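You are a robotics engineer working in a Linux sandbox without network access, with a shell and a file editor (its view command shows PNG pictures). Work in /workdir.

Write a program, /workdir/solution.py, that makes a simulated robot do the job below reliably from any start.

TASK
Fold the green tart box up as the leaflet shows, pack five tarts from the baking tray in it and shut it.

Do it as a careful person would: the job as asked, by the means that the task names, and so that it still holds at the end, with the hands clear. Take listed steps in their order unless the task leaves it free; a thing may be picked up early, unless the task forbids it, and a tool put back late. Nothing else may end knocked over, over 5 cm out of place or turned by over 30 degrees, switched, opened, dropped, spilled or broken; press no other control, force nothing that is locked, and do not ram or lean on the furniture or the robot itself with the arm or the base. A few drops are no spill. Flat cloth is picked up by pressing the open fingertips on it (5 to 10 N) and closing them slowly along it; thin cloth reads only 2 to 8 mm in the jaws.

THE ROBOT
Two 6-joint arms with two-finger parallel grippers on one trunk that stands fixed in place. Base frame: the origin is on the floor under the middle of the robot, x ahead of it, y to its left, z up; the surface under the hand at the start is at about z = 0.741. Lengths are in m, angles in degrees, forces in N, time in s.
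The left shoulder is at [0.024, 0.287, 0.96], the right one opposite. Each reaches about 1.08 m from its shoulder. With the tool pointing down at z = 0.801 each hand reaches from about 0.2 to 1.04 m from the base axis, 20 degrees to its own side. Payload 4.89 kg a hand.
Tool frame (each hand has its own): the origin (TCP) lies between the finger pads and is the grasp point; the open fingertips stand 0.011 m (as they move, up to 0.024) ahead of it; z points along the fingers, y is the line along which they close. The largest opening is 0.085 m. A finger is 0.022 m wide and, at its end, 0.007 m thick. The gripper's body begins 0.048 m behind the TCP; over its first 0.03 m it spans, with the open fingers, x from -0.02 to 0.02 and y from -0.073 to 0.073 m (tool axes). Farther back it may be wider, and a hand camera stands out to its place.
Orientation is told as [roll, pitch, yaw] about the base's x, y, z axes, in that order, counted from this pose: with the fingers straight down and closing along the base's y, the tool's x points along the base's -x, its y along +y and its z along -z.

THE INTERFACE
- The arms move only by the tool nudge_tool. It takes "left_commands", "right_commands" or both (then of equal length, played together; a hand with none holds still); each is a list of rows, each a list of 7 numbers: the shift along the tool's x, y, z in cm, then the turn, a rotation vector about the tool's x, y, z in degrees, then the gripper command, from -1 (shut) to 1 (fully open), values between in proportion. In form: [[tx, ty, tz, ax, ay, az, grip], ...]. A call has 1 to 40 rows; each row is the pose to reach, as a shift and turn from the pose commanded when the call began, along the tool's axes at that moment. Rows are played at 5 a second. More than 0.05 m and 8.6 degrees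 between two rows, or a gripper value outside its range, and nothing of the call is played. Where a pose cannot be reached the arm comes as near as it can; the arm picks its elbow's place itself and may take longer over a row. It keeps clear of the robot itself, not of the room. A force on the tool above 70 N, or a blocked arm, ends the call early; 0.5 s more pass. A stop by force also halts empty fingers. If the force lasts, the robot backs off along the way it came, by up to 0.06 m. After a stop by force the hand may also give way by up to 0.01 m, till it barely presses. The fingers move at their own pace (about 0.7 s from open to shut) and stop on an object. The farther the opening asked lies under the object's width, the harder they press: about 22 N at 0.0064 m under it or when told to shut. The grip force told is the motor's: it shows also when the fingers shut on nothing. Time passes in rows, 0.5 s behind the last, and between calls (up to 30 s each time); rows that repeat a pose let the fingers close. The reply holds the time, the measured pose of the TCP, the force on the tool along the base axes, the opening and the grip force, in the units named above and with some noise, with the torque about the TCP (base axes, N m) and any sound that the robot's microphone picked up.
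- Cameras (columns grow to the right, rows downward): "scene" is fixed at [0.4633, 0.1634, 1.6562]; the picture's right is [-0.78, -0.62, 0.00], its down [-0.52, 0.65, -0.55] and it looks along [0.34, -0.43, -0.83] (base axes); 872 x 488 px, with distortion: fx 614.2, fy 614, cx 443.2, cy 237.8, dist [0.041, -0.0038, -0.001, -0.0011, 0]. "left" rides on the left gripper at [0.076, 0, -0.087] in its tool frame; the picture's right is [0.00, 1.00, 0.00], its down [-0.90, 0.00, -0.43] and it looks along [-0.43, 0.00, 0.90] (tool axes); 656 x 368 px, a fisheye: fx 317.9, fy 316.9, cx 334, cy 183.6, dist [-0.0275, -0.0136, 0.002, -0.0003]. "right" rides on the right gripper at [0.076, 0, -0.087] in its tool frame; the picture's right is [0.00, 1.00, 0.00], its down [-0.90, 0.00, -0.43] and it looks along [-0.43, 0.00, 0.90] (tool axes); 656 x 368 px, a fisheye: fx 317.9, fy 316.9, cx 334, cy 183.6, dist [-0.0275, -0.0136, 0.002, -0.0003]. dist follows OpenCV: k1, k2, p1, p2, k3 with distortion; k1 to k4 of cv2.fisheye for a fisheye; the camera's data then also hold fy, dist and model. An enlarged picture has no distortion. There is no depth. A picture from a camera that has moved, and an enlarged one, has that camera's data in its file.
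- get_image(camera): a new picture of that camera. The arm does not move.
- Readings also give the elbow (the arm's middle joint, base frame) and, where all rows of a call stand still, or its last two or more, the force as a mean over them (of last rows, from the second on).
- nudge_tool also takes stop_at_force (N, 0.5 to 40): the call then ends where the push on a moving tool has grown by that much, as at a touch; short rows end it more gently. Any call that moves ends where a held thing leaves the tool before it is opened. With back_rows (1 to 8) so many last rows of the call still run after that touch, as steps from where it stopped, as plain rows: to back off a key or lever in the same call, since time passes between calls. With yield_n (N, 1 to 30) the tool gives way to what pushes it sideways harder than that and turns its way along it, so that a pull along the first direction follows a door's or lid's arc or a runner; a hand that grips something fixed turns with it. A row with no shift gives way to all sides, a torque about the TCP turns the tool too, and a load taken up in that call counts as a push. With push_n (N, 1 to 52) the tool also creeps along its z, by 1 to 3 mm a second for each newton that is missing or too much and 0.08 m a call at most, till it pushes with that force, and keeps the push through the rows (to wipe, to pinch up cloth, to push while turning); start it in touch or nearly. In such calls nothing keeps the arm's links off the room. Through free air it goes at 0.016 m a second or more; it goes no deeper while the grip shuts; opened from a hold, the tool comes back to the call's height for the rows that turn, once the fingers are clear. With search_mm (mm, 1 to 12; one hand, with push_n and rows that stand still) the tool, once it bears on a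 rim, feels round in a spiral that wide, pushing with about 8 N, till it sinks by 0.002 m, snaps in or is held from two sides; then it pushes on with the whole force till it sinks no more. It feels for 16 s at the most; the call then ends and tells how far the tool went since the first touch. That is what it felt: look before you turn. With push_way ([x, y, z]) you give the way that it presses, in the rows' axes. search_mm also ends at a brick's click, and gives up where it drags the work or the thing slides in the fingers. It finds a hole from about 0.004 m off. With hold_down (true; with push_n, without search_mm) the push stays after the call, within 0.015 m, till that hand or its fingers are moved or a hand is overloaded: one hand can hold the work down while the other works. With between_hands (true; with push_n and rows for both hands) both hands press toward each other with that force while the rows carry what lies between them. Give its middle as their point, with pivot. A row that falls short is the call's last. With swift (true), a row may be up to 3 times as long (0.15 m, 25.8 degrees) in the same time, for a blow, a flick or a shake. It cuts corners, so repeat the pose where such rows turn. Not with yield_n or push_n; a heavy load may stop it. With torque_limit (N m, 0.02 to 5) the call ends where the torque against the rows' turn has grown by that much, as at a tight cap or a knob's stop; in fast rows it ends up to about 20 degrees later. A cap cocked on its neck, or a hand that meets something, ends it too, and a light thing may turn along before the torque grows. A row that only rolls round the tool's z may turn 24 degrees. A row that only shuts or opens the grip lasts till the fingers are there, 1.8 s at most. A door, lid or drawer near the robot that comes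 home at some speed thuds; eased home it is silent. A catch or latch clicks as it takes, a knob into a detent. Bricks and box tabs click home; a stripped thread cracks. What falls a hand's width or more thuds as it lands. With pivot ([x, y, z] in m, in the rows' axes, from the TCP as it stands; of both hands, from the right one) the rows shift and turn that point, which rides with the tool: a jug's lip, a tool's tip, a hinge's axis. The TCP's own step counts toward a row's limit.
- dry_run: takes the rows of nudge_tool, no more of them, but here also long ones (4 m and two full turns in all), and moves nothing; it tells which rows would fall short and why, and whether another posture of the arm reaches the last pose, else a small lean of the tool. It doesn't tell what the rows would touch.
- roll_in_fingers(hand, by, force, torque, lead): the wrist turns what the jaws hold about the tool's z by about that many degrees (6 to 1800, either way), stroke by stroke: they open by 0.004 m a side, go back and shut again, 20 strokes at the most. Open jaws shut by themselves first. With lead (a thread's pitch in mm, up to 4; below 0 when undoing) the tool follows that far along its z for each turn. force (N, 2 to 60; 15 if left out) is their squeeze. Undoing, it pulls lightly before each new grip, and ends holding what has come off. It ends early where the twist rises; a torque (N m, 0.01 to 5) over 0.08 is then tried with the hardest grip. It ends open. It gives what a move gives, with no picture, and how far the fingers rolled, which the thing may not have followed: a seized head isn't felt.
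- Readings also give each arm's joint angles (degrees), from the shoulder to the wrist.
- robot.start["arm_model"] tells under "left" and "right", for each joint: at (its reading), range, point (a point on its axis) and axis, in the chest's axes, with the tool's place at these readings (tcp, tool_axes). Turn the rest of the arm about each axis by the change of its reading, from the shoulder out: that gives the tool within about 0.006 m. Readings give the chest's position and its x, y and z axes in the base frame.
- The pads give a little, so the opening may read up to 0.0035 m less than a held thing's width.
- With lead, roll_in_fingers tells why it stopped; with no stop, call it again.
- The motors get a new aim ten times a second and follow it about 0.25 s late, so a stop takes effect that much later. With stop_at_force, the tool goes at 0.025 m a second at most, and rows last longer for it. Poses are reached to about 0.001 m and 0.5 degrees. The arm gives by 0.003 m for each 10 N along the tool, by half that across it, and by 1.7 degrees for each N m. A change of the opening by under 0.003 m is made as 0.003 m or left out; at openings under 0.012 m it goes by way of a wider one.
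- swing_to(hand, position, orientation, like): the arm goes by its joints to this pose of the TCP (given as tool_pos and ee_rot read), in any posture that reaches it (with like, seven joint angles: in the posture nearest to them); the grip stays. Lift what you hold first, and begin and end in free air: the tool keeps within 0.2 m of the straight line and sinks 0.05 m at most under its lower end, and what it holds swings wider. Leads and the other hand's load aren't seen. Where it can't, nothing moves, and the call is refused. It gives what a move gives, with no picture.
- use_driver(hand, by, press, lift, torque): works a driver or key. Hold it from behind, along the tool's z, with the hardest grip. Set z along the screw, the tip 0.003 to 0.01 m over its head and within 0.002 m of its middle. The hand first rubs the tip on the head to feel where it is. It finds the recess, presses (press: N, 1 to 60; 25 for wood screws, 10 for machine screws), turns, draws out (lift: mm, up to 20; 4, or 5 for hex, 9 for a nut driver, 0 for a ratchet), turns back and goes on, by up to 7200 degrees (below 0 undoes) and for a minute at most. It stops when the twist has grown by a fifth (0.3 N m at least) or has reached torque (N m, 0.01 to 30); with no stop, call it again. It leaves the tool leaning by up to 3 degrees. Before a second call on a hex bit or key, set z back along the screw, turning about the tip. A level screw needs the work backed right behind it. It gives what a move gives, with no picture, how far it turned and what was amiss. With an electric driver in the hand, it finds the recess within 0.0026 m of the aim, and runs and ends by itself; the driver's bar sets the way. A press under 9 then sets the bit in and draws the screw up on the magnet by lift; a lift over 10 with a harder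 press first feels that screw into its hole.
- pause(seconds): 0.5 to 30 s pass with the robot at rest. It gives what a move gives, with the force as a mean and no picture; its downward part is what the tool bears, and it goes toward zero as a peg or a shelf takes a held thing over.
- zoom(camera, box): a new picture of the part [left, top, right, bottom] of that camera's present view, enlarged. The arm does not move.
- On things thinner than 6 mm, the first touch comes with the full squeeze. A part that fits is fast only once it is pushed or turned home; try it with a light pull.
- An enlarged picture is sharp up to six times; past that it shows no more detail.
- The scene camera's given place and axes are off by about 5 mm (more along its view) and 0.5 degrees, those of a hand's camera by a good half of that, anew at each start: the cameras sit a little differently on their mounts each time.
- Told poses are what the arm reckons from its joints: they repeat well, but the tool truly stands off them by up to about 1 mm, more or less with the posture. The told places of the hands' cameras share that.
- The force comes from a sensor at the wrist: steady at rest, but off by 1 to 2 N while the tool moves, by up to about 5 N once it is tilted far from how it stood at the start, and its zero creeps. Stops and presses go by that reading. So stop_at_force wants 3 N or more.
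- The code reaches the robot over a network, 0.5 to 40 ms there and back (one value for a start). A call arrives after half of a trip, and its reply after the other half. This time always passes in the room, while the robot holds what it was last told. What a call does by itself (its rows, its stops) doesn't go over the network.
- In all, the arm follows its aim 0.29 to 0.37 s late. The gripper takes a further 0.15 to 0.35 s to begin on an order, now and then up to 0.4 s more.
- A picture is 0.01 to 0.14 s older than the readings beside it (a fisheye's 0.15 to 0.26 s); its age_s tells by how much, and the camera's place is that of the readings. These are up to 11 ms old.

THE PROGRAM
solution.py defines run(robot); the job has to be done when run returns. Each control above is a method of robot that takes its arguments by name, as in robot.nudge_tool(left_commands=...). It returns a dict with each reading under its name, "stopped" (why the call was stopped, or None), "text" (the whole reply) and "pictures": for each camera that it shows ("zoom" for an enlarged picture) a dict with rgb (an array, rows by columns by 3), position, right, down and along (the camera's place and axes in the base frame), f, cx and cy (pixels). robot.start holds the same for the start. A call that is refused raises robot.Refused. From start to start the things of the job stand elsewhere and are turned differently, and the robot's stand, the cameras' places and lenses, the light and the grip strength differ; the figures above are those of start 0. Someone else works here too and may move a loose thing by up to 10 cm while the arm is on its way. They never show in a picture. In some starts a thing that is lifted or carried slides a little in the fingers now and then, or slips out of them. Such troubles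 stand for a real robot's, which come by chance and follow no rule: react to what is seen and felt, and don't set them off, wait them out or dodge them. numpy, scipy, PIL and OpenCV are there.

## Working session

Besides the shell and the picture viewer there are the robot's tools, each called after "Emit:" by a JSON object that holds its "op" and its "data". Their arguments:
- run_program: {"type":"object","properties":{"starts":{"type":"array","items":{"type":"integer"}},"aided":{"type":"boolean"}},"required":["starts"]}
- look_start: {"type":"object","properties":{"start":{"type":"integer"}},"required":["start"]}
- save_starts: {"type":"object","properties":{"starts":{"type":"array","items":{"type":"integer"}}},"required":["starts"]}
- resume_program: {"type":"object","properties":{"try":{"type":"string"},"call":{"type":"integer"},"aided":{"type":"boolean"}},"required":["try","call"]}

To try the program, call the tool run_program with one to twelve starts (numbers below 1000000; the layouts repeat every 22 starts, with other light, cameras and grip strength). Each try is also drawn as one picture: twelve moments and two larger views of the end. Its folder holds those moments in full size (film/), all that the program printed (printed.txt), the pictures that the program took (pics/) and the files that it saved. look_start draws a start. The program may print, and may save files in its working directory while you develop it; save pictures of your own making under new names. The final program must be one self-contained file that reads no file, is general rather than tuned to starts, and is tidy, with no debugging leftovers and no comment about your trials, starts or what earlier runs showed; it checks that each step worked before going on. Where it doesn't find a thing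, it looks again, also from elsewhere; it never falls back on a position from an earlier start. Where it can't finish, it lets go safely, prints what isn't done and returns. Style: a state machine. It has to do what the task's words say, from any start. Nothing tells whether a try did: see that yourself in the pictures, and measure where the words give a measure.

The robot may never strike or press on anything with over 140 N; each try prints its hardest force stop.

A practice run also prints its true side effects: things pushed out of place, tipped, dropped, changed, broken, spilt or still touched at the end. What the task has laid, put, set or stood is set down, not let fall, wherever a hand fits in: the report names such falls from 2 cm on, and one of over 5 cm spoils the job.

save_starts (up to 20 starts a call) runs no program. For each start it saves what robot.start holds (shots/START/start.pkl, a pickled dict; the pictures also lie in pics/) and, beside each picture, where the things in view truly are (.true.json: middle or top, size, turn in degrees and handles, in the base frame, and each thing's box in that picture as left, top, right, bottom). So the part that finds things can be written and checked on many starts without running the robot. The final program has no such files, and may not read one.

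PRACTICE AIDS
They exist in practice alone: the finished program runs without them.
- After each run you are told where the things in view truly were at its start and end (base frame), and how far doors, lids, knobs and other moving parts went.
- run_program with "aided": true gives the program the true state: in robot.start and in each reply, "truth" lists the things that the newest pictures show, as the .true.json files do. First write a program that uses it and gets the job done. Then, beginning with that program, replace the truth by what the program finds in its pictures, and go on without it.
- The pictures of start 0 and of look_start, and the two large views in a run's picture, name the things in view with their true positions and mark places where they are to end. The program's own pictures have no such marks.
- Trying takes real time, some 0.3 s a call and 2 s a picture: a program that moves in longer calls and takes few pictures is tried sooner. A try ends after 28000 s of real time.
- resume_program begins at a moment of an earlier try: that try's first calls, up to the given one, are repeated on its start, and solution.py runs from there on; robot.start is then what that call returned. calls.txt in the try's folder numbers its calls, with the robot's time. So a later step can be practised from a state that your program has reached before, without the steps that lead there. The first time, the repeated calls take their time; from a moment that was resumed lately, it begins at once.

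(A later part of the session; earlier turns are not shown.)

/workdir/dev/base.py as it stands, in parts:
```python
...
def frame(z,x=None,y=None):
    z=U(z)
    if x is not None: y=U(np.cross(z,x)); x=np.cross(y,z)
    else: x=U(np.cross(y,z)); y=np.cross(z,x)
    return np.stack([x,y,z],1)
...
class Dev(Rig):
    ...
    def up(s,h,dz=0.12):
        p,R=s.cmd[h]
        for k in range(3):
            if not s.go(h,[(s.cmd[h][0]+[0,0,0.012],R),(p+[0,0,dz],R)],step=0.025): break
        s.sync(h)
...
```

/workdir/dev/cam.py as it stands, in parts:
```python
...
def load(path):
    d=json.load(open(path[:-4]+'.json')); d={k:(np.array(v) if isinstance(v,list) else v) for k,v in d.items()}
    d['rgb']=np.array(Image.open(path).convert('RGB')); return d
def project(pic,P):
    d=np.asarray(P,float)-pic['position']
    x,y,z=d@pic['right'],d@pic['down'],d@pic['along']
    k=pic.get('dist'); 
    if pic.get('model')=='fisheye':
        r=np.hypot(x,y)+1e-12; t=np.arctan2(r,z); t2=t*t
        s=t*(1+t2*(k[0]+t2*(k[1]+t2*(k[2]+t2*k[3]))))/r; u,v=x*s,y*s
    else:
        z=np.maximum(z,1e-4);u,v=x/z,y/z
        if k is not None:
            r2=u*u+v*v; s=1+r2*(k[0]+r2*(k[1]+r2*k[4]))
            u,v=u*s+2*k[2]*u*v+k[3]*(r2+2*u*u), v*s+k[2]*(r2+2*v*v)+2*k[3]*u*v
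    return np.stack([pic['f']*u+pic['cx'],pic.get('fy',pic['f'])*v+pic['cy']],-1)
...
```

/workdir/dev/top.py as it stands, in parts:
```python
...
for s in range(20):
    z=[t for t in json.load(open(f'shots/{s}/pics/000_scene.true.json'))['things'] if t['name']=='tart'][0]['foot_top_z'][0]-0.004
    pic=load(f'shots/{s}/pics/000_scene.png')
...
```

View /tmp/m.png

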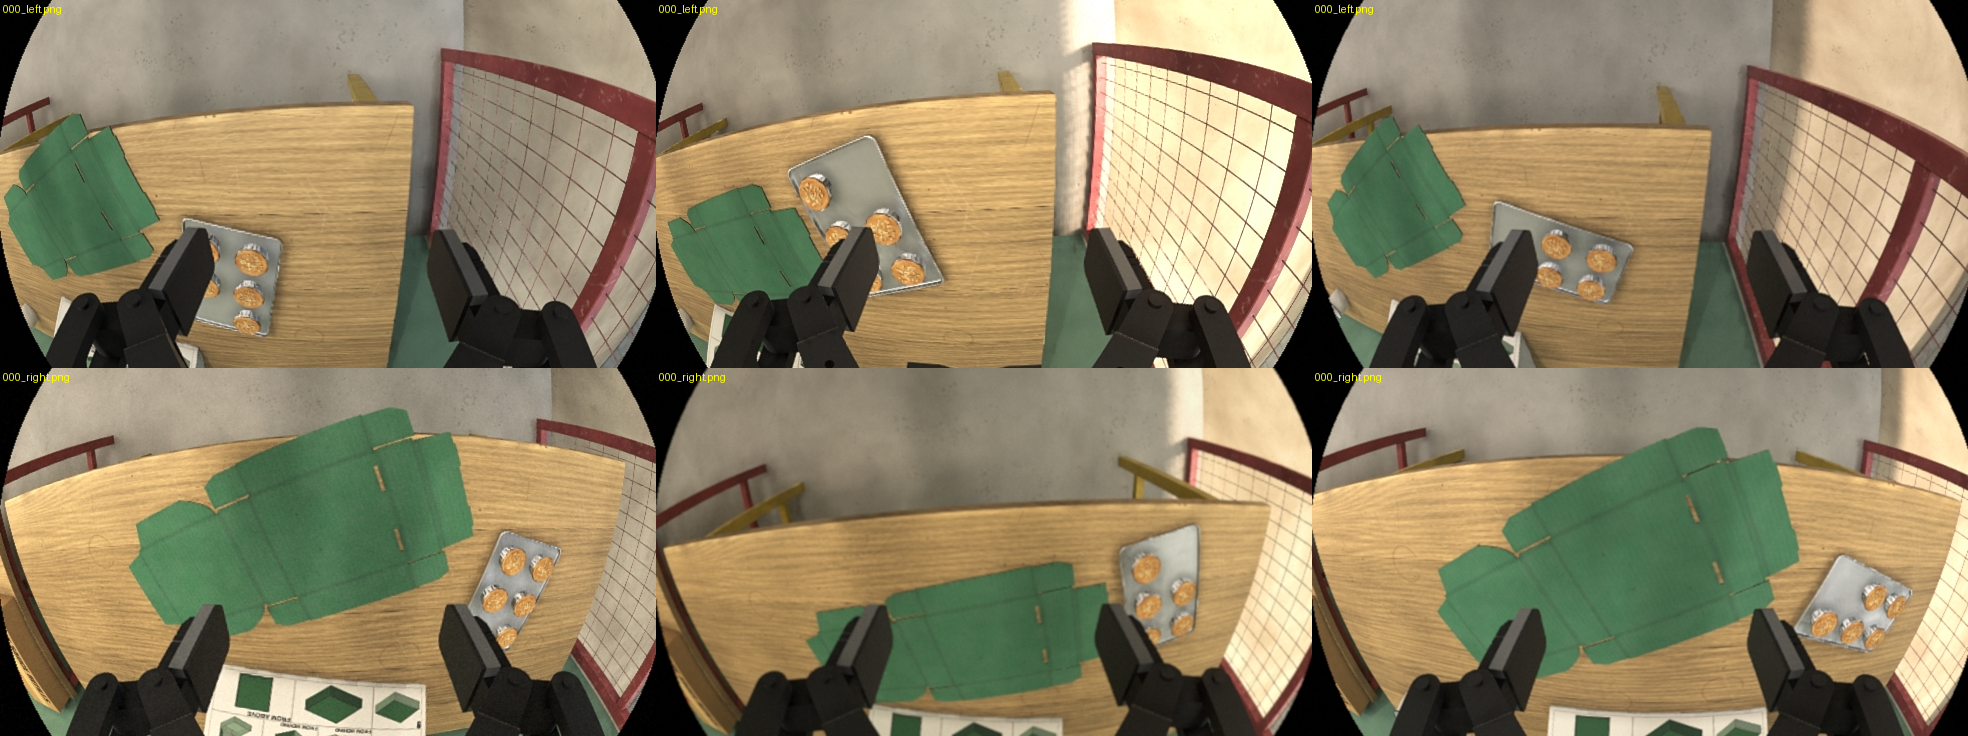

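```bash
mkdir -p /workdir/src; cd /workdir; cat > src/1_core.py <<'E'
"""Fold the green tart box as its leaflet shows, pack five tarts in it and shut it.

Lengths are in mm, angles in degrees, forces in N. Most moves are written in the
box's own frame: its origin lies on the table under the middle of the base, X points
to the near side (toward the robot), Y to the lid, Z up.
"""
import itertools
from collections import namedtuple

import cv2
import numpy as np
from scipy.ndimage import map_coordinates
from scipy.spatial.transform import Rotation

LEFT, RIGHT, SCENE = 'left', 'right', 'scene'
X, Y, Z = np.eye(3)


class Setback(Exception):
    """A step did not go as planned: let go, look again and carry on from what is seen."""


# ---------------------------------------------------------------- geometry

def sin(angle):
    return np.sin(np.radians(angle))


def cos(angle):
    return np.cos(np.radians(angle))


def unit(vector):
    return np.asarray(vector, float) / np.linalg.norm(vector)


def bearing(vector):
    return np.degrees(np.arctan2(vector[1], vector[0]))


def wrapped(angle):
    return (angle + 180) % 360 - 180


def turn(axis, angle):
    return Rotation.from_rotvec(unit(axis) * angle, degrees=True).as_matrix()


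def tool(along, camera):
    """Tool axes with the fingers along one direction and the camera toward another."""
    z = unit(along)
    y = unit(np.cross(z, camera))
    return np.stack([np.cross(y, z), y, z], axis=1)


def leaning(tilt, toward, camera):
    """Tool axes with the fingers tilted from straight down toward a level direction."""
    return tool(sin(tilt) * unit(toward) - cos(tilt) * Z, camera)


# ---------------------------------------------------------------- hands

Pose = namedtuple('Pose', 'at axes opening')

OPEN = 85.0
PAD = 6.5            # a finger's thickness at its tip
FINGER = 12.3        # and farther up
HALF_WIDTH = 11.0    # half of a finger's width
TOOL_DOWN = np.diag([-1.0, 1.0, -1.0])


def tip_length(opening):
    """How far the fingertips stand ahead of the TCP."""
    return np.sqrt(57.15 ** 2 - (opening / 2 - 5.2) ** 2) - 33.0


def tip_pose(point, axes, opening=0.0, contact=(0, 0, 0)):
    """The pose that brings a contact (tool axes, from between the fingertips) to a point."""
    return Pose(point - axes @ (contact + tip_length(opening) * Z), axes, opening)


def shifted(pose, shift):
    return pose._replace(at=pose.at + shift)


def opened(pose, opening):
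    return pose._replace(opening=opening)


def between(start, poses, step, swing):
    """The poses, with enough others between them to keep every row short."""
    path = []
    for goal in poses:
        spin = Rotation.from_matrix(start.axes.T @ goal.axes).as_rotvec(degrees=True)
        way = goal.at - start.at
        count = int(np.ceil(max(np.linalg.norm(way) / step, np.linalg.norm(spin) / swing, 1)))
        for share in np.arange(1, count + 1) / count:
            axes = start.axes @ Rotation.from_rotvec(spin * share, degrees=True).as_matrix()
            opening = start.opening + share * (goal.opening - start.opening)
            path.append(Pose(start.at + share * way, axes, opening))
        start = goal
    return path


class Hands:
    """Moves the two hands through poses given in the base frame."""

    def __init__(self, robot):
        self.robot, self.reply = robot, robot.start
        self.aim = {hand: self.pose(hand) for hand in (LEFT, RIGHT)}
        self.tare = {hand: np.zeros(3) for hand in (LEFT, RIGHT)}
        self.clicks = 0

    def pose(self, hand):
        angles = self.reply[f'{hand}_ee_rot']
        axes = Rotation.from_euler('xyz', angles, degrees=True).as_matrix() @ TOOL_DOWN
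        return Pose(1000 * np.array(self.reply[f'{hand}_tool_pos']), axes,
                    1000 * self.reply[f'{hand}_opening'])

    def tip(self, hand, contact=(0, 0, 0)):
        at, axes, opening = self.pose(hand)
        return at + axes @ (contact + tip_length(opening) * Z)

    def force(self, hand):
        """The force on the tool, counted from its last rest in free air."""
        reading = self.reply.get(f'{hand}_mean force', self.reply[f'{hand}_ft_force'])
        return np.array(reading) - self.tare[hand]

    def squeeze(self, hand):
        return self.reply[f'{hand}_grasp_force']

    def sync(self, hand):
        self.aim[hand] = opened(self.pose(hand), self.aim[hand].opening)

    def wait(self, seconds):
        self.reply = self.robot.pause(seconds=seconds)

    def rows(self, hand, path):
        at, axes, _ = self.aim[hand]
        return [np.r_[axes.T @ (pose.at - at) / 10,
                      Rotation.from_matrix(axes.T @ pose.axes).as_rotvec(degrees=True),
                      np.clip(2 * pose.opening / OPEN - 1, -1, 1)].tolist() for pose in path]

    def play(self, paths, **options):
        """Play one path a hand, row by row. Returns None, 'touch' or 'slip'."""
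        for first in range(0, max(map(len, paths.values())), 40):
            parts = {hand: path[first:first + 40] for hand, path in paths.items()}
            rows = {f'{hand}_commands': self.rows(hand, part) for hand, part in parts.items()}
            self.reply = self.robot.nudge_tool(**rows, **options)
            self.clicks += str(self.reply.get('heard', '')).count('click')
            stopped = self.reply['stopped']
            for hand, part in parts.items():
                self.aim[hand] = part[-1]
                give = 0.6 * np.linalg.norm(self.force(hand))
                short = np.linalg.norm(self.pose(hand).at - part[-1].at) - give
                if stopped or 'push_n' in options:
                    self.sync(hand)
                elif short > 4:
                    self.fell_short(hand, short)
            if stopped and 'as was asked' in stopped:
                return 'touch'
            if stopped and 'held thing' in stopped:
                return 'slip'
            if stopped:
                raise Setback(f'a move was stopped: {stopped}')
        return None

    def fell_short(self, hand, distance):
        self.sync(hand)
        if distance > 30:
            raise Setback(f'the {hand} hand fell {distance:.0f} mm short of its aim')

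    def move(self, hand, poses, step=40, swing=8, **options):
        return self.play({hand: between(self.aim[hand], poses, step, swing)}, **options)

    def travel(self, hand, poses, step=40):
        """Move an empty hand to a place in free air, and take the force there as zero."""
        for _ in range(3):
            if not self.move(hand, list(poses) + [poses[-1]] * 2, step):
                break
        self.sync(hand)
        self.tare[hand] = self.tare[hand] + self.force(hand)

    def touch(self, hand, pose, force=4, step=2):
        """Creep toward a pose; tell whether something was met on the way."""
        return self.move(hand, [pose] * 2, step, stop_at_force=force) == 'touch'

    def press(self, hand, force, poses=None, keep=True, **options):
        """Bear straight down with a force, standing still or along some poses."""
        down = (self.aim[hand].axes.T @ -Z).tolist()
        return self.move(hand, poses or [self.aim[hand]] * 5, push_n=force, push_way=down,
                         hold_down=keep, **options)

    def set_opening(self, hand, opening):
        self.move(hand, [opened(self.aim[hand], opening)] * 4)

    def withdraw(self, hand, distance, way=Z):
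        """Leave a contact in a straight line."""
        goal = shifted(self.aim[hand], distance * way)
        for _ in range(3):
            rows = self.rows(hand, between(self.aim[hand], [goal] * 3, 20, 8))
            self.reply = self.robot.nudge_tool(**{f'{hand}_commands': rows})
            self.sync(hand)
            if not self.reply['stopped']:
                break


E
cat > src/2_box.py <<'E'
# ---------------------------------------------------------------- the box

Panel = namedtuple('Panel', 'parent hinge outward corners')

CARD = 3.0
HALF_X, HALF_Y = 86.5, 91.5     # from the middle of the base to its creases
WALL = 51.0                     # the height of sides and walls
EAR_Y, EAR = 88.2, 59.0         # where an ear is hinged, and its length
LID, LID_HALF = 173.0, 81.7
WING = 42.3                     # the depth of the lid's wings and flap
SIDES = {'near': 1, 'far': -1}


def cut_blank():
    """The panels of the flat blank, each after the panel that it is hinged to."""
    def strip(parent, start, end, half, end_half=None):
        end_half = end_half or half
        corners = [(-half, start), (half, start), (end_half, end), (-end_half, end)]
        return Panel(parent, start * Y, np.sign(end) * Y, np.array(corners))

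    lid_start = HALF_Y + WALL
    panels = {
        'base': strip(None, -HALF_Y, HALF_Y, HALF_X),
        'front wall': strip('base', -HALF_Y, -142.5, HALF_X),
        'wall top': strip('front wall', -142.5, -149.3, 83),
        'inner wall': strip('wall top', -149.3, -200, 83, 80),
        'back wall': strip('base', HALF_Y, lid_start, HALF_X),
        'lid': strip('back wall', lid_start, lid_start + LID, LID_HALF),
        'flap': strip('lid', lid_start + LID, lid_start + LID + WING, 76, 65),
    }
    side = [(HALF_X, -EAR_Y), (HALF_X + WALL, -EAR_Y), (HALF_X + WALL, EAR_Y), (HALF_X, EAR_Y)]
    ear = [(90, EAR_Y), (135.5, EAR_Y), (135.5, 127), (125, EAR_Y + EAR), (90, EAR_Y + EAR)]
    wing = [(LID_HALF, 150), (106, 165), (LID_HALF + WING, 197), (LID_HALF + WING, 291),
            (LID_HALF, 307)]
    for name, sx in SIDES.items():
        panels[f'{name} side'] = Panel('base', sx * HALF_X * X, sx * X, np.array(side) * (sx, 1))
        panels[f'{name} wing'] = Panel('lid', sx * LID_HALF * X, sx * X, np.array(wing) * (sx, 1))
        for end, sy in (('front', -1), ('back', 1)):
            panels[f'{name} {end} ear'] = Panel(f'{name} side', sy * EAR_Y * Y, sy * Y,
                                                np.array(ear) * (sx, sy))
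    return panels


def rim_points(corners, spacing=9.0):
    """Points round a panel, in the middle of the card's thickness."""
    sides = zip(corners, np.roll(corners, -1, axis=0))
    rim = np.vstack([np.linspace(a, b, int(np.linalg.norm(b - a) / spacing) + 1, endpoint=False)
                     for a, b in sides])
    return np.c_[rim, np.full(len(rim), CARD / 2)]


PANELS = cut_blank()
RIMS = {name: rim_points(panel.corners) for name, panel in PANELS.items()}


class Frame:
    """A level frame on the table."""

    def __init__(self, origin, yaw):
        self.origin, self.yaw, self.axes = np.array(origin, float), yaw, turn(Z, yaw)

    def world(self, points):
        return self.origin + np.asarray(points, float) @ self.axes.T

    def local(self, points):
        return (points - self.origin) @ self.axes

    def pose(self, point, axes, opening=0.0, contact=(0, 0, 0)):
        return tip_pose(self.world(point), self.axes @ axes, opening, contact)

    def beside(self, x=0.0, y=0.0, yaw=0.0):
        return Frame(self.world((x, y, 0)), self.yaw + yaw)


class Box(Frame):
    """Where the box stands ('x', 'y', 'z', 'yaw') and how far each panel is folded."""

    def __init__(self, values):
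        self.values = {**dict.fromkeys(PANELS, 0.0), **values}
        super().__init__([self.values[name] for name in 'xyz'], self.values['yaw'])

    def __getitem__(self, name):
        return self.values[name]

    def having(self, values):
        return Box({**self.values, **values})

    def placed(self, frame):
        return self.having({'x': frame.origin[0], 'y': frame.origin[1], 'yaw': frame.yaw})

    def folds(self):
        """For each panel, the turn and shift that take it from the flat blank to its place."""
        folds = {}
        for name, panel in PANELS.items():
            axes, origin = folds.get(panel.parent, (self.axes, self.origin))
            fold = turn(np.cross(panel.outward, Z), self[name])
            hinge = panel.hinge + CARD / 2 * Z
            folds[name] = axes @ fold, origin + axes @ (hinge - fold @ hinge)
        return folds

    def rims(self, height=0.0):
        """Points round each panel in the base frame, so high over the middle of the card."""
        return [(RIMS[name] + height * Z) @ axes.T + origin
                for name, (axes, origin) in self.folds().items()]


E
cat > src/3_vision.py <<'E'
# ---------------------------------------------------------------- seeing

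TART_RADIUS, TART_HEIGHT = 25.0, 22.0
TRAY_FLOOR = 4.0
MOUNT_ERROR = {LEFT: (3.0, 0.3), RIGHT: (3.0, 0.3), SCENE: (7.0, 0.5)}


def sample(image, pixels, order=1):
    """An image's values at some pixels; zero outside it."""
    return map_coordinates(image, [pixels[..., 1], pixels[..., 0]], order=order)


class View:
    """One picture, sorted by colour, and the camera that took it."""

    def __init__(self, camera, picture, mount):
        self.camera, self.picture, self.mount = camera, picture, mount
        self.position = 1000 * np.array(picture['position'])
        self.axes = np.stack([picture['right'], picture['down'], picture['along']], axis=1)
        rgb = cv2.GaussianBlur(np.asarray(picture['rgb'], np.float32), (0, 0), 0.7)
        red, green, blue = cv2.split(rgb)
        self.green = green - np.maximum(red, blue)
        self.warmth = (red - blue) / (red + blue + 20)
        self.redness = (red - green) / (red + green + 20)
        card = self.green > 0.14 * green + 3
        backdrop = ~card & (rgb.max(axis=2) > 62)
        wood = (self.warmth > 0.17) & (self.green < 0)
        self.card, self.backdrop, self.wood = np.float32([card, backdrop, wood])

    def project(self, points):
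        local = (points - self.position) @ self.axes - self.mount[:3]
        local = local @ Rotation.from_rotvec(self.mount[3:], degrees=True).as_matrix()
        x, y, z = np.moveaxis(local, -1, 0)
        lens, k = self.picture, self.picture.get('dist', np.zeros(5))
        if lens.get('model') == 'fisheye':
            radius = np.hypot(x, y) + 1e-9
            angle = np.minimum(np.arctan2(radius, z), 1.7)
            scale = angle * np.polyval([k[3], k[2], k[1], k[0], 1], angle ** 2) / radius
            u, v = x * scale, y * scale
        else:
            x, y = np.clip([x, y] / np.maximum(z, 1), -1.5, 1.5)
            square = x * x + y * y
            scale = np.polyval([k[4], k[1], k[0], 1], square)
            u = x * scale + 2 * k[2] * x * y + k[3] * (square + 2 * x * x)
            v = y * scale + 2 * k[3] * x * y + k[2] * (square + 2 * y * y)
        return np.stack([lens['f'] * u + lens['cx'],
                         lens.get('fy', lens['f']) * v + lens['cy']], axis=-1)

    def outline(self, box):
        """The rim points that bound the box in this view: index, pixel, outward normal."""
        rims = [self.project(rim) for rim in box.rims()]
        mask = np.zeros(self.card.shape, np.uint8)
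        for rim in rims:
            cv2.fillPoly(mask, [np.int32(16 * rim)], 1, shift=4)
        pixels = np.vstack(rims)
        along = np.vstack([np.roll(rim, -1, axis=0) - np.roll(rim, 1, axis=0) for rim in rims])
        normal = along[:, ::-1] * (1, -1) / (np.linalg.norm(along, axis=1)[:, None] + 1e-9)
        ahead, behind = (sum(sample(mask, pixels + way * far * normal, 0) for far in (2, 4, 6))
                         for way in (1, -1))
        normal[ahead > behind] *= -1
        inside = np.all((pixels > 7) & (pixels < np.array(mask.shape[::-1]) - 8), axis=1)
        index = np.flatnonzero(inside & ((ahead == 0) != (behind == 0)))
        face = self.project(np.vstack(box.rims(CARD / 2))) - pixels
        pixels += normal * np.abs(np.sum(face * normal, axis=1))[:, None]
        return index, pixels[index], normal[index]

    def edges(self, box, reach):
        """Where the card's edge shows near the outline: index, normal, offset along it."""
        index, pixels, normal = self.outline(box)
        steps = np.arange(-reach - 3, reach + 3.1, 0.5)
        line = pixels[:, None] + steps[:, None] * normal[:, None]
        green, steps = sample(self.green, line), steps[6:-6]
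        drop = np.maximum(green[:, 4:-8] - green[:, 8:-4], 0)
        valid = sample(self.card, line[:, :-12], 0) * sample(self.backdrop, line[:, 12:], 0)
        merit = drop * valid * (1 - 0.5 * np.abs(steps) / reach)
        weight = drop ** 2 * (np.abs(steps - steps[merit.argmax(axis=1)][:, None]) <= 1.5) + 1e-9
        offset = weight @ steps / weight.sum(axis=1)
        found = merit.max(axis=1) > 6
        return index[found], normal[found], offset[found]


def inner_points(box):
    """Points spread over the panels, a little inside their rims."""
    return np.vstack([rim.mean(axis=0) + share * (rim[first::6] - rim.mean(axis=0))
                      for rim in box.rims() for first, share in ((0, 0.85), (3, 0.5))])


def agreement(box, views):
    """How many points of the box's outline lie on an edge of the card."""
    return sum(np.exp(-(view.edges(box, 6)[2] / 2.5) ** 2).sum() for view in views)


def is_there(box, views):
    """Whether card shows where the box is thought to be, and hardly any bare table."""
    pixels = [view.project(inner_points(box)) for view in views]
    card = sum(sample(view.card, at, 0).sum() for view, at in zip(views, pixels))
    wood = sum(sample(view.wood, at, 0).sum() for view, at in zip(views, pixels))
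    return card > 60 and wood < 0.05 * card


def search(box, views, reach, swing, step):
    """The shift and turn of the box, on a grid, that covers most card and least table."""
    spots = box.local(inner_points(box))[::2]
    shifts = np.array([(x, y, 0) for x in np.arange(-reach[0], reach[0] + 1, step)
                       for y in np.arange(-reach[1], reach[1] + 1, step)])
    best = []
    for yaw in box.yaw + np.arange(-swing, swing + 1, step / 2):
        points = Frame(box.origin, yaw).world(spots) + shifts[:, None]
        score = sum(sample(view.card - view.wood, view.project(points), 0).sum(axis=1)
                    for view in views)
        best.append((score.max(), yaw, score.argmax()))
    _, yaw, index = max(best)
    return box.placed(Frame(box.origin + shifts[index], yaw))


def fit(box, views, spread, calibrate=False, reaches=(16, 10, 6, 4, 3)):
    """Fit the values named in spread (with how far each may be off) to the card's edges.

    With calibrate, how the cameras sit on their mounts is fitted too.
    """
    names = list(spread)
    mounts = {view.camera: view.mount for view in views} if calibrate else {}
    knobs = [(camera, i) for camera in mounts for i in range(6)]
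    sigma = np.array([*spread.values(), *(MOUNT_ERROR[camera][i // 3] for camera, i in knobs)])
    total = np.array([0.0] * len(names) + [mounts[camera][i] for camera, i in knobs])
    for reach in reaches:
        points = np.vstack(box.rims())
        varied = [np.vstack(box.having({name: box[name] + 0.1}).rims()) for name in names]
        slopes, offsets = [], []
        for view in views:
            index, normal, offset = view.edges(box, reach)
            moved = [view.project(other[index]) for other in varied]
            for camera, i in knobs:
                mounts[camera][i] += 0.1
                moved.append(view.project(points[index]))
                mounts[camera][i] -= 0.1
            slopes.append(np.sum((moved - view.project(points[index])) * normal, axis=2).T / 0.1)
            offsets.append(offset)
        slopes, offsets = np.vstack(slopes), np.concatenate(offsets)
        change = np.zeros(len(sigma))
        for _ in range(5):
            weight = 1 / (1 + ((offsets - slopes @ change) / (reach / 3)) ** 2) ** 2
            change = np.linalg.solve(slopes.T * weight @ slopes + np.diag(sigma ** -2.0),
                                     slopes.T * weight @ offsets - total / sigma ** 2)
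        total += change
        box = box.having({name: box[name] + step for name, step in zip(names, change)})
        for (camera, i), step in zip(knobs, change[len(names):]):
            mounts[camera][i] += step
    return box


E
cat > dev/lib.py <<'E'
import glob,json,pickle,time,sys
exec(''.join(open(f).read() for f in sorted(glob.glob('/workdir/src/[1-9]_*.py'))))
sys.path.insert(0,'/workdir/dev')
from cam import load
from PIL import Image
np.set_printoptions(precision=2,suppress=True,linewidth=200)
def things(path): return json.load(open(path[:-4]+'.true.json'))['things']
def draw(v,box,scale=2,extra=()):
    im=cv2.resize(np.array(v.picture['rgb']),None,fx=scale,fy=scale,interpolation=cv2.INTER_CUBIC)
    S=lambda p: np.int32(((np.asarray(p)+0.5)*scale-0.5)*16)
    if box is not None:
        for r in box.rims(): cv2.polylines(im,[S(v.project(r))],True,(255,255,255),1,cv2.LINE_AA,4)
        i,n,o=v.edges(box,3); P=v.project(np.vstack(box.rims())[i])
        for p,e in zip(P,o): cv2.circle(im,tuple(map(int,S(p))),24,(255,0,0) if abs(e)>1 else (0,0,255),-1,cv2.LINE_AA,4)
    for r in extra: cv2.polylines(im,[S(v.project(np.array(r)))],False,(255,0,255),1,cv2.LINE_AA,4)
    return im
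def tile(ims,cols,w):
    h=int(w*368/656); ims=[cv2.resize(i,(w,h),interpolation=cv2.INTER_AREA) for i in ims]
    while len(ims)%cols: ims.append(ims[0]*0)
    Image.fromarray(np.vstack([np.hstack(ims[i:i+cols]) for i in range(0,len(ims),cols)])).save('/tmp/m.png')
E
cat > /tmp/t1.py <<'E'
exec(open('/workdir/dev/lib.py').read())
res={}
for s in range(20):
    d=pickle.load(open(f'/workdir/shots/{s}/start.pkl','rb'))
    b=[t for t in things(f'/workdir/shots/{s}/pics/000_scene.png') if t['name']=='green tart box'][0]
    views=[View(c,d['pictures'][c],np.zeros(6)) for c in (LEFT,RIGHT,SCENE)]
    t=time.time()
    box=search(Box(dict(x=780,y=-150,z=741,yaw=180)),views,(200,400),90,20); t1=time.time()-t
    c0=box.origin-1000*np.array(b['centre'])
    box=fit(box,views,dict(x=30,y=30,z=10,yaw=10),True,(24,16,10,6,4,3,3))
    print(s,c0[:2],box.origin-1000*np.array(b['centre'])+[0,0,1.5],'%.1f'%wrapped(box.yaw-b['yaw']),is_there(box,views),'%.0f'%agreement(box,views),'%.1f %.1f'%(t1,time.time()-t))
    res[s]=(box.values,[v.mount for v in views])
pickle.dump(res,open('/tmp/res.pkl','wb'))
E
python3 /tmp/t1.py
```

```text
0 [-13.  -1.] [-3.21 -3.7   2.69] -0.1 True 535 0.3 0.4
1 [ 6. -6.] [ 0.12 -0.33  2.57] -0.3 True 439 0.2 0.3
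2 [-15.  11.] [-2.21 -0.57 -3.54] -0.1 True 551 0.2 0.3
3 [12.  2.] [ 0.21  1.5  -2.23] 0.1 True 517 0.2 0.3
4 [-6. -6.] [ 0.77  0.83 -1.76] -0.5 True 458 0.2 0.3
5 [-22.   5.] [-0.11 -1.03 -2.19] 0.0 True 484 0.2 0.3
6 [1. 2.] [ 3.69 -0.65 -3.06] -0.5 True 439 0.2 0.3
7 [ 4. -9.] [ 3.53 -1.61 -0.07] -0.1 True 472 0.2 0.3
8 [ 1. -1.] [ 0.46 -0.77 -2.33] 0.2 True 488 0.2 0.3
9 [-9.  9.] [ 1.26 -1.5   0.38] 0.0 True 543 0.2 0.3
10 [-4. -7.] [-0.74 -2.51  5.68] -0.6 True 453 0.2 0.3
11 [-26.  -3.] [-1.5 -0.5  0.5] -0.2 True 480 0.2 0.3
12 [  5. -11.] [ 0.1  -2.18  3.58] 0.2 True 495 0.2 0.3
13 [ -5. -11.] [ 3.83 -0.86 -1.84] -0.4 True 469 0.2 0.3
14 [ -9. -11.] [2.56 0.36 0.02] -0.3 True 483 0.2 0.3
15 [3. 0.] [-1.89 -0.14  0.46] 0.3 True 524 0.2 0.3
16 [  0. -17.] [ 2.02 -2.31  2.25] 0.2 True 504 0.2 0.3
17 [-12. -12.] [ 1.69 -1.17  0.45] -0.4 True 545 0.2 0.3
18 [-1.  2.] [ 1.37 -2.23 -0.93] -0.6 True 403 0.2 0.3
19 [-2.  1.] [-1.72 -1.59  3.05] -0.0 True 464 0.2 0.3
```

```bash
cd /workdir; cat > /tmp/t2.py <<'E'
exec(open('/workdir/dev/lib.py').read())
res=pickle.load(open('/tmp/res.pkl','rb')); k=3
ys,xs=np.meshgrid(np.arange(-215,370,1/k),np.arange(-5,150,1/k)); ims=[]
for s in range(20):
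    d=pickle.load(open(f'/workdir/shots/{s}/start.pkl','rb')); box=Box(res[s][0]); v=View(RIGHT,d['pictures'][RIGHT],res[s][1][1])
    uv=v.project(box.world(np.stack([xs,ys,0*xs+1.5],-1))).astype(np.float32)
    ims.append(cv2.remap(v.picture['rgb'],uv[...,0],uv[...,1],cv2.INTER_CUBIC))
im=np.uint8(np.median(ims,axis=0)).copy()
for p in PANELS.values(): cv2.polylines(im,[np.int32(16*k*(p.corners[:,::-1]+[215,5]))],True,(255,255,255),1,cv2.LINE_AA,4)
Image.fromarray(im).save('/tmp/m.png')
E
python3 /tmp/t2.py
```

```text
(no output)
```

View /tmp/m.png

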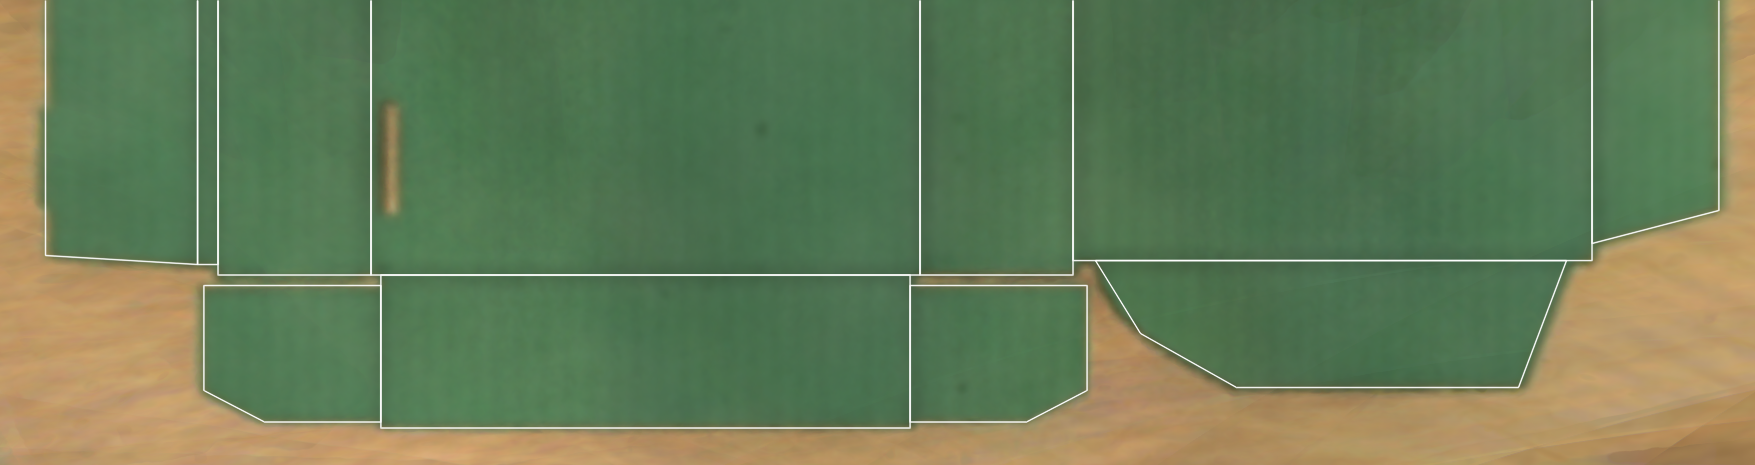

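```bash
cd /workdir; sed -i "s/-149.3, -200, 83, 80/-149.3, -199.8, 83, 80/; s/(106, 165), (LID_HALF + WING, 197)/(107, 165), (LID_HALF + WING, 196)/" src/2_box.py
cat >> src/3_vision.py <<'E'
def scan(box, views, name, angles):
    """The box with a panel at whichever of some angles agrees best with the pictures."""
    def merit(angle):
        return agreement(box.having({name: angle}), views) - 0.03 * abs(angle - box[name])
    return box.having({name: max(angles, key=merit)})


def find_table_edge(views, box):
    """A frame on the table's near edge beside the box, its X pointing off the table."""
    along, across = np.arange(-400, 401, 8), np.arange(40, 340)
    grid = across[:, None, None] * X + along[:, None] * Y
    best = []
    for yaw in np.arange(168, 192.1, 0.5):
        frame = Frame(box.origin, yaw)
        score = 0
        for view in views:
            pixels = view.project(frame.world(grid))
            warmth, clear = sample(view.warmth, pixels), sample(view.backdrop, pixels, 0)
            score += ((warmth[:-8] - warmth[8:]) * clear[:-8] * clear[8:]).sum(axis=1)
        best.append((score.max(), yaw, across[score.argmax() + 4]))
    score, yaw, distance = max(best)
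    if score < 8:
        raise Setback("the table's edge is not seen")
    return Frame(box.origin, yaw).beside(x=distance)


def find_tarts(view, middle, reach):
    """The tarts within reach of a point on the table: round patches redder than all about them."""
    shifts = np.arange(-reach - 40, reach + 41, 1.0)
    grid = middle + shifts[:, None, None] * X + shifts[:, None] * Y
    pixels = view.project(grid + (TRAY_FLOOR + TART_HEIGHT) * Z)
    redness = cv2.GaussianBlur(sample(view.redness * view.wood, pixels), (0, 0), 2.5)

    def ring(radius):
        return np.array([np.roll(redness, (round(radius * cos(a)), round(radius * sin(a))), (0, 1))
                         for a in range(0, 360, 30)])

    score = np.sort((ring(12) + ring(19)) / 2 - ring(32), axis=0)[2, 40:-40, 40:-40]
    rim = np.minimum(ring(21) - ring(29), 0.12).mean(axis=0)[40:-40, 40:-40]
    grid, tarts = grid[40:-40, 40:-40], []
    while score.max() > 0.035:
        apart = np.linalg.norm(grid - grid.reshape(-1, 3)[score.argmax()], axis=2)
        tarts.append(grid.reshape(-1, 3)[np.argmax(rim * (apart < 10))])
        SC.append(score.max())
        score[apart < 1.7 * TART_RADIUS] = 0
    SC.append(-score.max())
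    return tarts


E
cat > /tmp/t3.py <<'E'
exec(open('/workdir/dev/lib.py').read())
res=pickle.load(open('/tmp/res.pkl','rb')); ims=[]
for s in range(20):
    d=pickle.load(open(f'/workdir/shots/{s}/start.pkl','rb')); box=Box(res[s][0]); views=[View(c,d['pictures'][c],m) for c,m in zip((LEFT,RIGHT,SCENE),res[s][1])]
    T=1000*np.array([t['centre'] for t in things(f'/workdir/shots/{s}/pics/000_scene.png') if t['name']=='tart'])
    t=time.time(); e=find_table_edge(views[:2],box); o='%d edge %.0f %.1f %.1fs'%(s,e.origin[0],e.yaw,time.time()-t)
    for v in views:
        SC=[]; F=find_tarts(v,np.array([820,120,box['z']]),300)
        E=[np.linalg.norm((T-f)[:,:2],axis=1).min() for f in F]
        o+=' | '+' '.join('%.0f(%.0f)'%(a,100*b) for a,b in zip(E,SC))+' r%.1f'%(-100*SC[-1])
    print(o); ims.append(draw(views[1],None,1,[e.world([(0,y,0) for y in range(-400,400,20)])]))
tile(ims,5,380)
E
python3 /tmp/t3.py
```

```text
0 edge 596 182.5 0.2s | 6(13) 6(13) 6(12) 469(11) 438(4) 75(4) 3(4) r2.6 | 378(17) 9(13) 9(13) 9(13) 9(13) 338(12) 9(12) 252(11) 311(10) 215(7) 283(5) 332(4) r3.1 | 6(15) 6(14) 6(14) 4(14) r1.0
1 edge 569 175.5 0.2s | 6(14) 5(14) 5(13) 6(13) 6(13) 364(6) r3.2 | 4(15) 4(15) 4(13) 4(11) 277(9) 3(4) r2.7 | 3(16) 4(16) 4(15) 4(15) 4(15) r2.9
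2 edge 539 175.0 0.2s | 403(14) 6(14) 5(14) 7(14) 7(14) 6(13) 406(7) 345(6) 376(6) 149(5) 387(5) 335(4) r2.7 | 6(14) 348(14) 6(13) 6(13) 5(12) 5(11) 303(9) 275(7) 175(6) 258(5) 186(5) 66(4) 240(4) r2.3 | 7(16) 6(15) 9(10) 344(8) 8(7) 11(6) 403(4) 357(4) r3.0
3 edge 586 181.5 0.2s | 6(14) 6(13) 8(7) 9(5) r1.6 | 2(12) 2(11) 410(10) 2(8) 381(5) 296(5) 163(4) r3.0 | 2(14) 2(14) 3(13) 2(11) 2(11) 231(4) 313(4) r3.1
4 edge 590 186.5 0.2s | 5(13) 6(13) 6(12) 7(12) 7(11) 268(4) r2.3 | 4(12) 4(12) 4(12) 3(11) 5(6) 79(4) r2.6 | 321(12) 5(11) 5(10) 5(9) 4(9) 228(4) 84(4) r2.0
5 edge 530 175.5 0.2s | 1(15) 2(15) 3(14) 383(11) 3(10) 5(7) r2.8 | 3(15) 3(15) 291(9) 236(8) 208(8) 5(7) 6(6) 7(5) 219(4) r2.9 | 337(14) 5(12) 8(11) 264(11) 213(9) 341(9) 224(8) 8(7) 241(7) 6(7) 200(7) 6(5) r2.6
6 edge 593 183.5 0.2s | 4(15) 1(15) 3(15) 3(15) 1(14) 276(4) 301(4) r3.0 | 5(15) 5(15) 4(13) 4(11) 233(10) 177(7) 280(6) 201(6) r3.2 | 5(15) 5(14) 4(14) 4(12) 273(12) 232(9) 187(5) 185(5) 310(4) r2.7
7 edge 576 183.5 0.2s | 3(14) 3(13) 2(13) 25(5) r1.3 | 5(14) 5(13) 6(13) 239(8) 6(8) 6(6) 323(4) 115(4) 273(4) r2.5 | 5(11) 6(11) 6(11) 6(11) 5(10) 352(10) 107(5) 103(4) r2.8
8 edge 590 183.5 0.2s | 6(14) 389(11) 4(6) 6(6) 59(4) 144(4) r3.4 | 4(13) 6(13) 4(11) 5(10) r2.5 | 351(15) 5(14) 5(14) 5(13) 6(13) 5(13) 148(9) 167(9) 167(8) 190(8) 225(7) 176(7) 246(6) r1.7
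9 edge 498 184.5 0.2s | 0(15) 1(12) 2(12) 1(12) 1(11) 273(7) 243(4) r3.4 | 5(13) 5(13) 186(12) 6(12) 320(11) 4(10) 4(8) 164(6) r2.1 | 284(15) 6(13) 6(12) 5(12) 155(10) 186(10) 168(9) 7(9) 6(9) 168(8) 217(8) 249(7) 198(6) 238(5) r2.0
10 edge 573 180.5 0.2s | 4(15) 5(15) 5(13) 6(12) r2.2 | 7(17) 8(16) 6(13) 8(8) 9(7) 350(5) 178(5) 145(4) 283(4) 169(4) r3.3 | 9(14) 7(14) 7(14) 263(14) 366(9) 10(7) 6(7) 146(6) 153(4) 207(4) r3.1
11 edge 584 185.0 0.2s | 4(14) 5(14) 6(13) 337(13) 6(12) 268(5) 178(5) 97(4) r2.6 | 6(13) 7(12) 6(11) 6(8) 288(7) 7(4) r1.6 | 5(12) 6(12) 197(6) r2.6
12 edge 585 180.5 0.2s | 4(14) 4(14) 4(12) 261(7) 360(5) 299(4) r2.4 | 7(15) 6(15) 7(15) 7(11) 6(10) 154(7) 301(6) 293(5) r3.5 | 7(15) 9(14) 9(13) 216(11) 9(9) 8(7) 269(4) r2.9
13 edge 605 183.5 0.2s | 2(16) 2(14) 113(8) 3(7) 314(4) 310(4) 251(4) r3.1 | 6(13) 4(12) 7(11) 6(11) 266(11) 262(10) 282(10) 5(9) 260(6) 257(5) 255(4) r3.0 | 7(13) 6(12) 7(12) 5(10) 5(7) 217(4) 269(4) r2.6
14 edge 500 184.0 0.3s | 2(13) 3(13) 3(12) 4(12) 4(12) 241(7) 340(6) 232(5) r3.3 | 279(15) 4(13) 4(12) 4(10) 254(10) 4(9) 4(6) 137(6) 63(4) 225(4) r2.0 | 245(16) 267(15) 5(12) 5(11) 6(11) 206(5) 221(5) r2.9
15 edge 484 184.0 0.2s | 4(12) 6(11) 4(11) 5(10) 4(10) 354(7) 385(5) r3.0 | 6(9) 5(9) 6(9) 6(8) 289(7) r3.1 | 7(11) 6(11) 260(10) 6(10) 7(9) 221(9) 352(9) 7(9) 189(8) 175(6) 82(6) 169(4) r2.8
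16 edge 587 173.0 0.2s | 1(12) 3(11) 1(10) 2(9) 4(6) 346(6) r3.3 | 5(9) 8(8) 77(8) 229(8) 4(6) 165(4) 147(4) r3.4 | 1(14) 3(13) 1(12) 4(12) 3(11) r2.1
17 edge 527 185.5 0.2s | 4(14) 3(13) 2(13) 3(12) 436(10) 357(9) 391(9) 315(7) 397(5) 301(5) 429(4) r3.1 | 5(13) 4(13) 4(12) 3(11) 231(10) 270(9) 4(8) 235(7) 262(6) 268(4) 248(4) 230(4) 317(4) r3.4 | 1(13) 0(13) 1(13) 0(13) 1(13) r0.8
18 edge 547 174.5 0.2s | 3(15) 1(15) 1(15) 3(14) 4(14) r1.2 | 6(16) 5(15) 7(15) 6(14) 8(6) 340(5) r3.2 | 5(14) 5(14) 5(14) 6(13) 6(12) 257(9) 57(4) 295(4) r3.1
19 edge 574 181.0 0.2s | 4(15) 3(15) 4(11) 4(6) r2.6 | 5(13) 7(12) 6(11) 4(8) 7(4) r2.9 | 3(14) 3(14) 2(14) 2(14) 3(14) 233(6) r2.8
```

View /tmp/m.png

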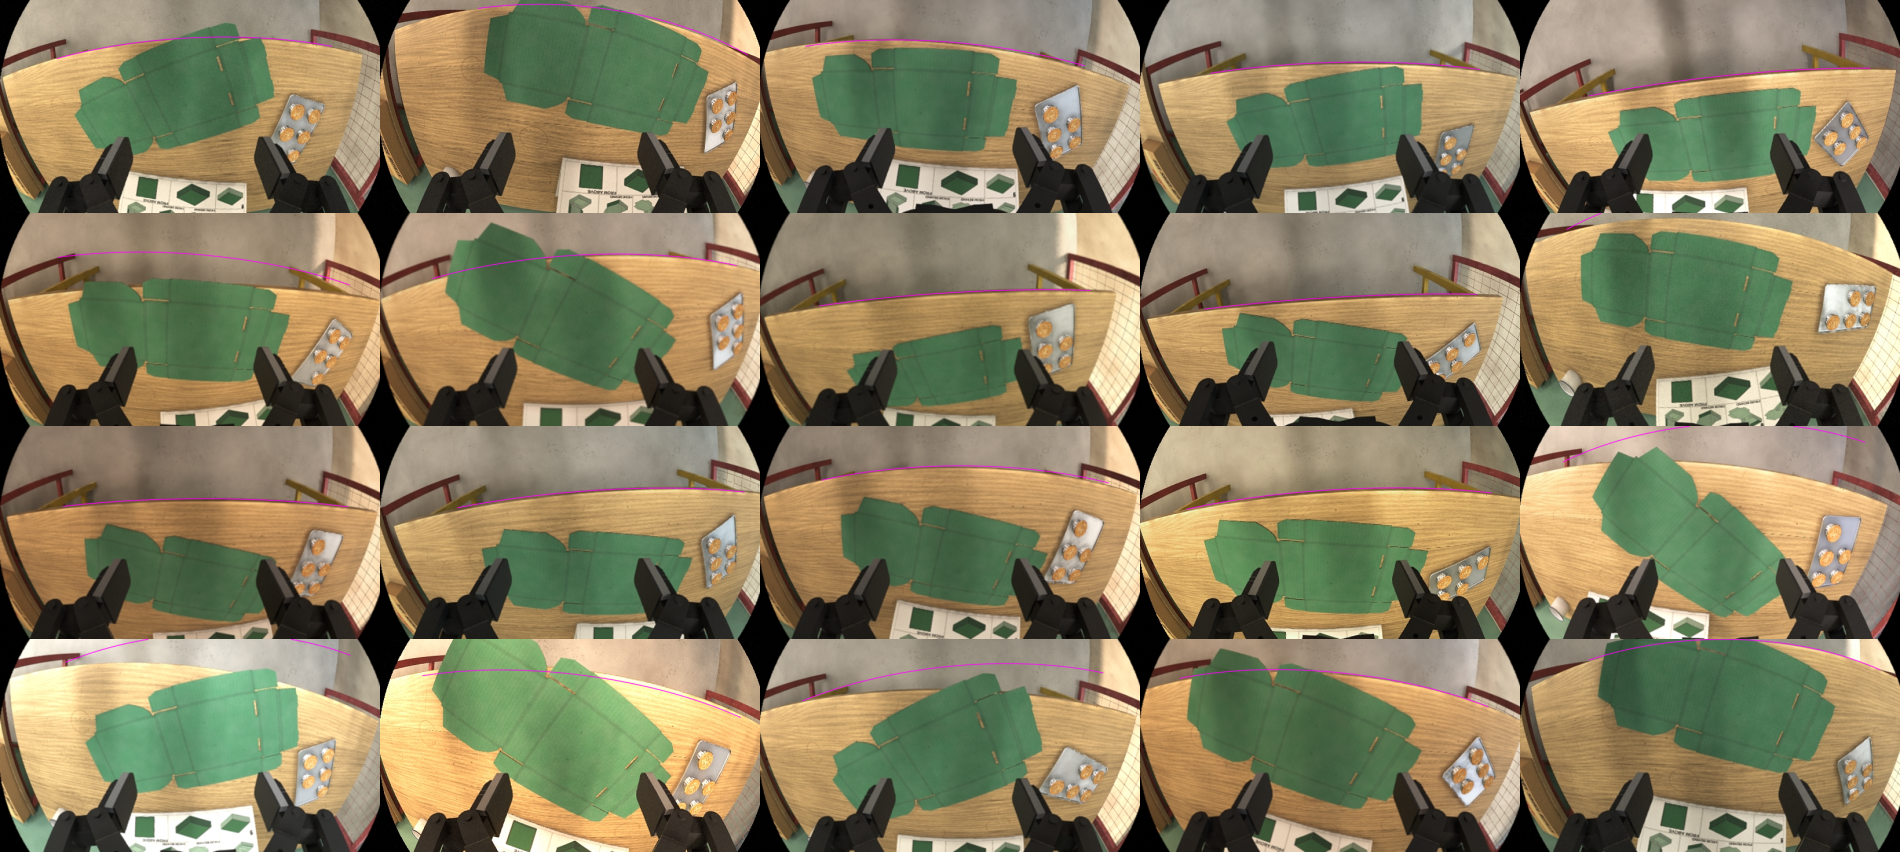

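```bash
cd /workdir; cat > /tmp/t4.py <<'E'
exec(open('/workdir/dev/lib.py').read())
res=pickle.load(open('/tmp/res.pkl','rb')); ims=[]
for s in range(20):
    d=pickle.load(open(f'/workdir/shots/{s}/start.pkl','rb')); box=Box(res[s][0]); v=View(LEFT,d['pictures'][LEFT],res[s][1][0])
    T=1000*np.array([t['centre'] for t in things(f'/workdir/shots/{s}/pics/000_scene.png') if t['name']=='tart'])
    rgb=np.float32(v.picture['rgb']); r,g,b=cv2.split(cv2.GaussianBlur(rgb,(0,0),2))
    hue=(r-g)/np.maximum(r-b,1); m=(v.wood>0)&(g-b>0.12*g)
    P=v.project(T+[0,0,11]); ok=sample(v.wood,P,0)>0
    print(s,'red wood',np.percentile(v.redness[m],[5,50,95]),'tart',sample(cv2.GaussianBlur(v.redness,(0,0),4),P)[ok],'hue',np.percentile(hue[m],[5,50,95]),sample(cv2.GaussianBlur(hue,(0,0),3),P)[ok])
    if s in (1,16,10,7,15,2):
        ims+= [v.picture['rgb'],cv2.cvtColor(np.uint8(np.clip((v.redness*m-np.median(v.redness[m]))*2500+60,0,255)),cv2.COLOR_GRAY2RGB)]
tile(ims,4,480)
E
python3 /tmp/t4.py
```

```text
0 red wood [0.08 0.09 0.1 ] tart [0.13 0.12 0.08 0.13] hue [0.37 0.4  0.42] [0.43 0.44 0.42 0.43]
1 red wood [0.07 0.1  0.14] tart [0.13 0.13 0.13 0.14 0.14] hue [0.33 0.43 0.5 ] [0.46 0.46 0.46 0.47 0.46]
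2 red wood [0.08 0.11 0.3 ] tart [0.14 0.13 0.13 0.14 0.14] hue [0.34 0.41 0.85] [0.45 0.45 0.45 0.46 0.46]
3 red wood [0.09 0.1  0.11] tart [0.12 0.12 0.12] hue [0.39 0.43 0.46] [0.46 0.47 0.47]
4 red wood [0.07 0.1  0.12] tart [0.12 0.12 0.12 0.11 0.11] hue [0.36 0.43 0.46] [0.43 0.42 0.42 0.43 0.41]
5 red wood [0.07 0.11 0.3 ] tart [0.13 0.14 0.14 0.14 0.14] hue [0.4  0.43 0.85] [0.44 0.45 0.44 0.44 0.44]
6 red wood [0.09 0.11 0.17] tart [0.13 0.14 0.15 0.13 0.14] hue [0.43 0.45 0.53] [0.45 0.46 0.47 0.45 0.47]
7 red wood [0.07 0.1  0.28] tart [0.13 0.13 0.08 0.13] hue [0.34 0.4  0.84] [0.43 0.43 0.4  0.44]
8 red wood [0.09 0.11 0.33] tart [0.13 0.08 0.12] hue [0.39 0.43 0.89] [0.48 0.46 0.45]
9 red wood [0.06 0.1  0.3 ] tart [0.12 0.13 0.12 0.14 0.13] hue [0.29 0.41 0.86] [0.39 0.43 0.41 0.45 0.41]
10 red wood [0.07 0.12 0.26] tart [0.15 0.15 0.15 0.15] hue [0.42 0.44 0.78] [0.47 0.48 0.47 0.49]
11 red wood [0.08 0.1  0.3 ] tart [0.13 0.13 0.13 0.13] hue [0.37 0.4  0.87] [0.44 0.43 0.44 0.43]
12 red wood [0.08 0.11 0.14] tart [0.14 0.14 0.14] hue [0.41 0.45 0.54] [0.48 0.48 0.47]
13 red wood [0.07 0.13 0.33] tart [0.14 0.14 0.14] hue [0.41 0.44 0.86] [0.45 0.44 0.44]
14 red wood [0.07 0.11 0.15] tart [0.13 0.12 0.13 0.12 0.13] hue [0.34 0.43 0.49] [0.44 0.43 0.44 0.43 0.44]
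15 red wood [0.07 0.09 0.1 ] tart [0.1  0.11 0.1  0.11 0.11] hue [0.31 0.4  0.44] [0.41 0.42 0.41 0.43 0.42]
16 red wood [0.06 0.12 0.32] tart [0.1  0.1  0.12 0.1  0.11] hue [0.3  0.43 0.88] [0.37 0.42 0.4  0.39 0.39]
17 red wood [0.07 0.1  0.14] tart [0.13 0.13 0.13 0.13] hue [0.38 0.42 0.52] [0.45 0.45 0.45 0.44]
18 red wood [0.09 0.11 0.31] tart [0.14 0.14 0.15 0.13 0.15] hue [0.41 0.43 0.86] [0.46 0.45 0.48 0.45 0.47]
19 red wood [0.09 0.11 0.23] tart [0.15 0.1  0.14 0.14] hue [0.4  0.43 0.77] [0.47 0.46 0.47 0.47]
```

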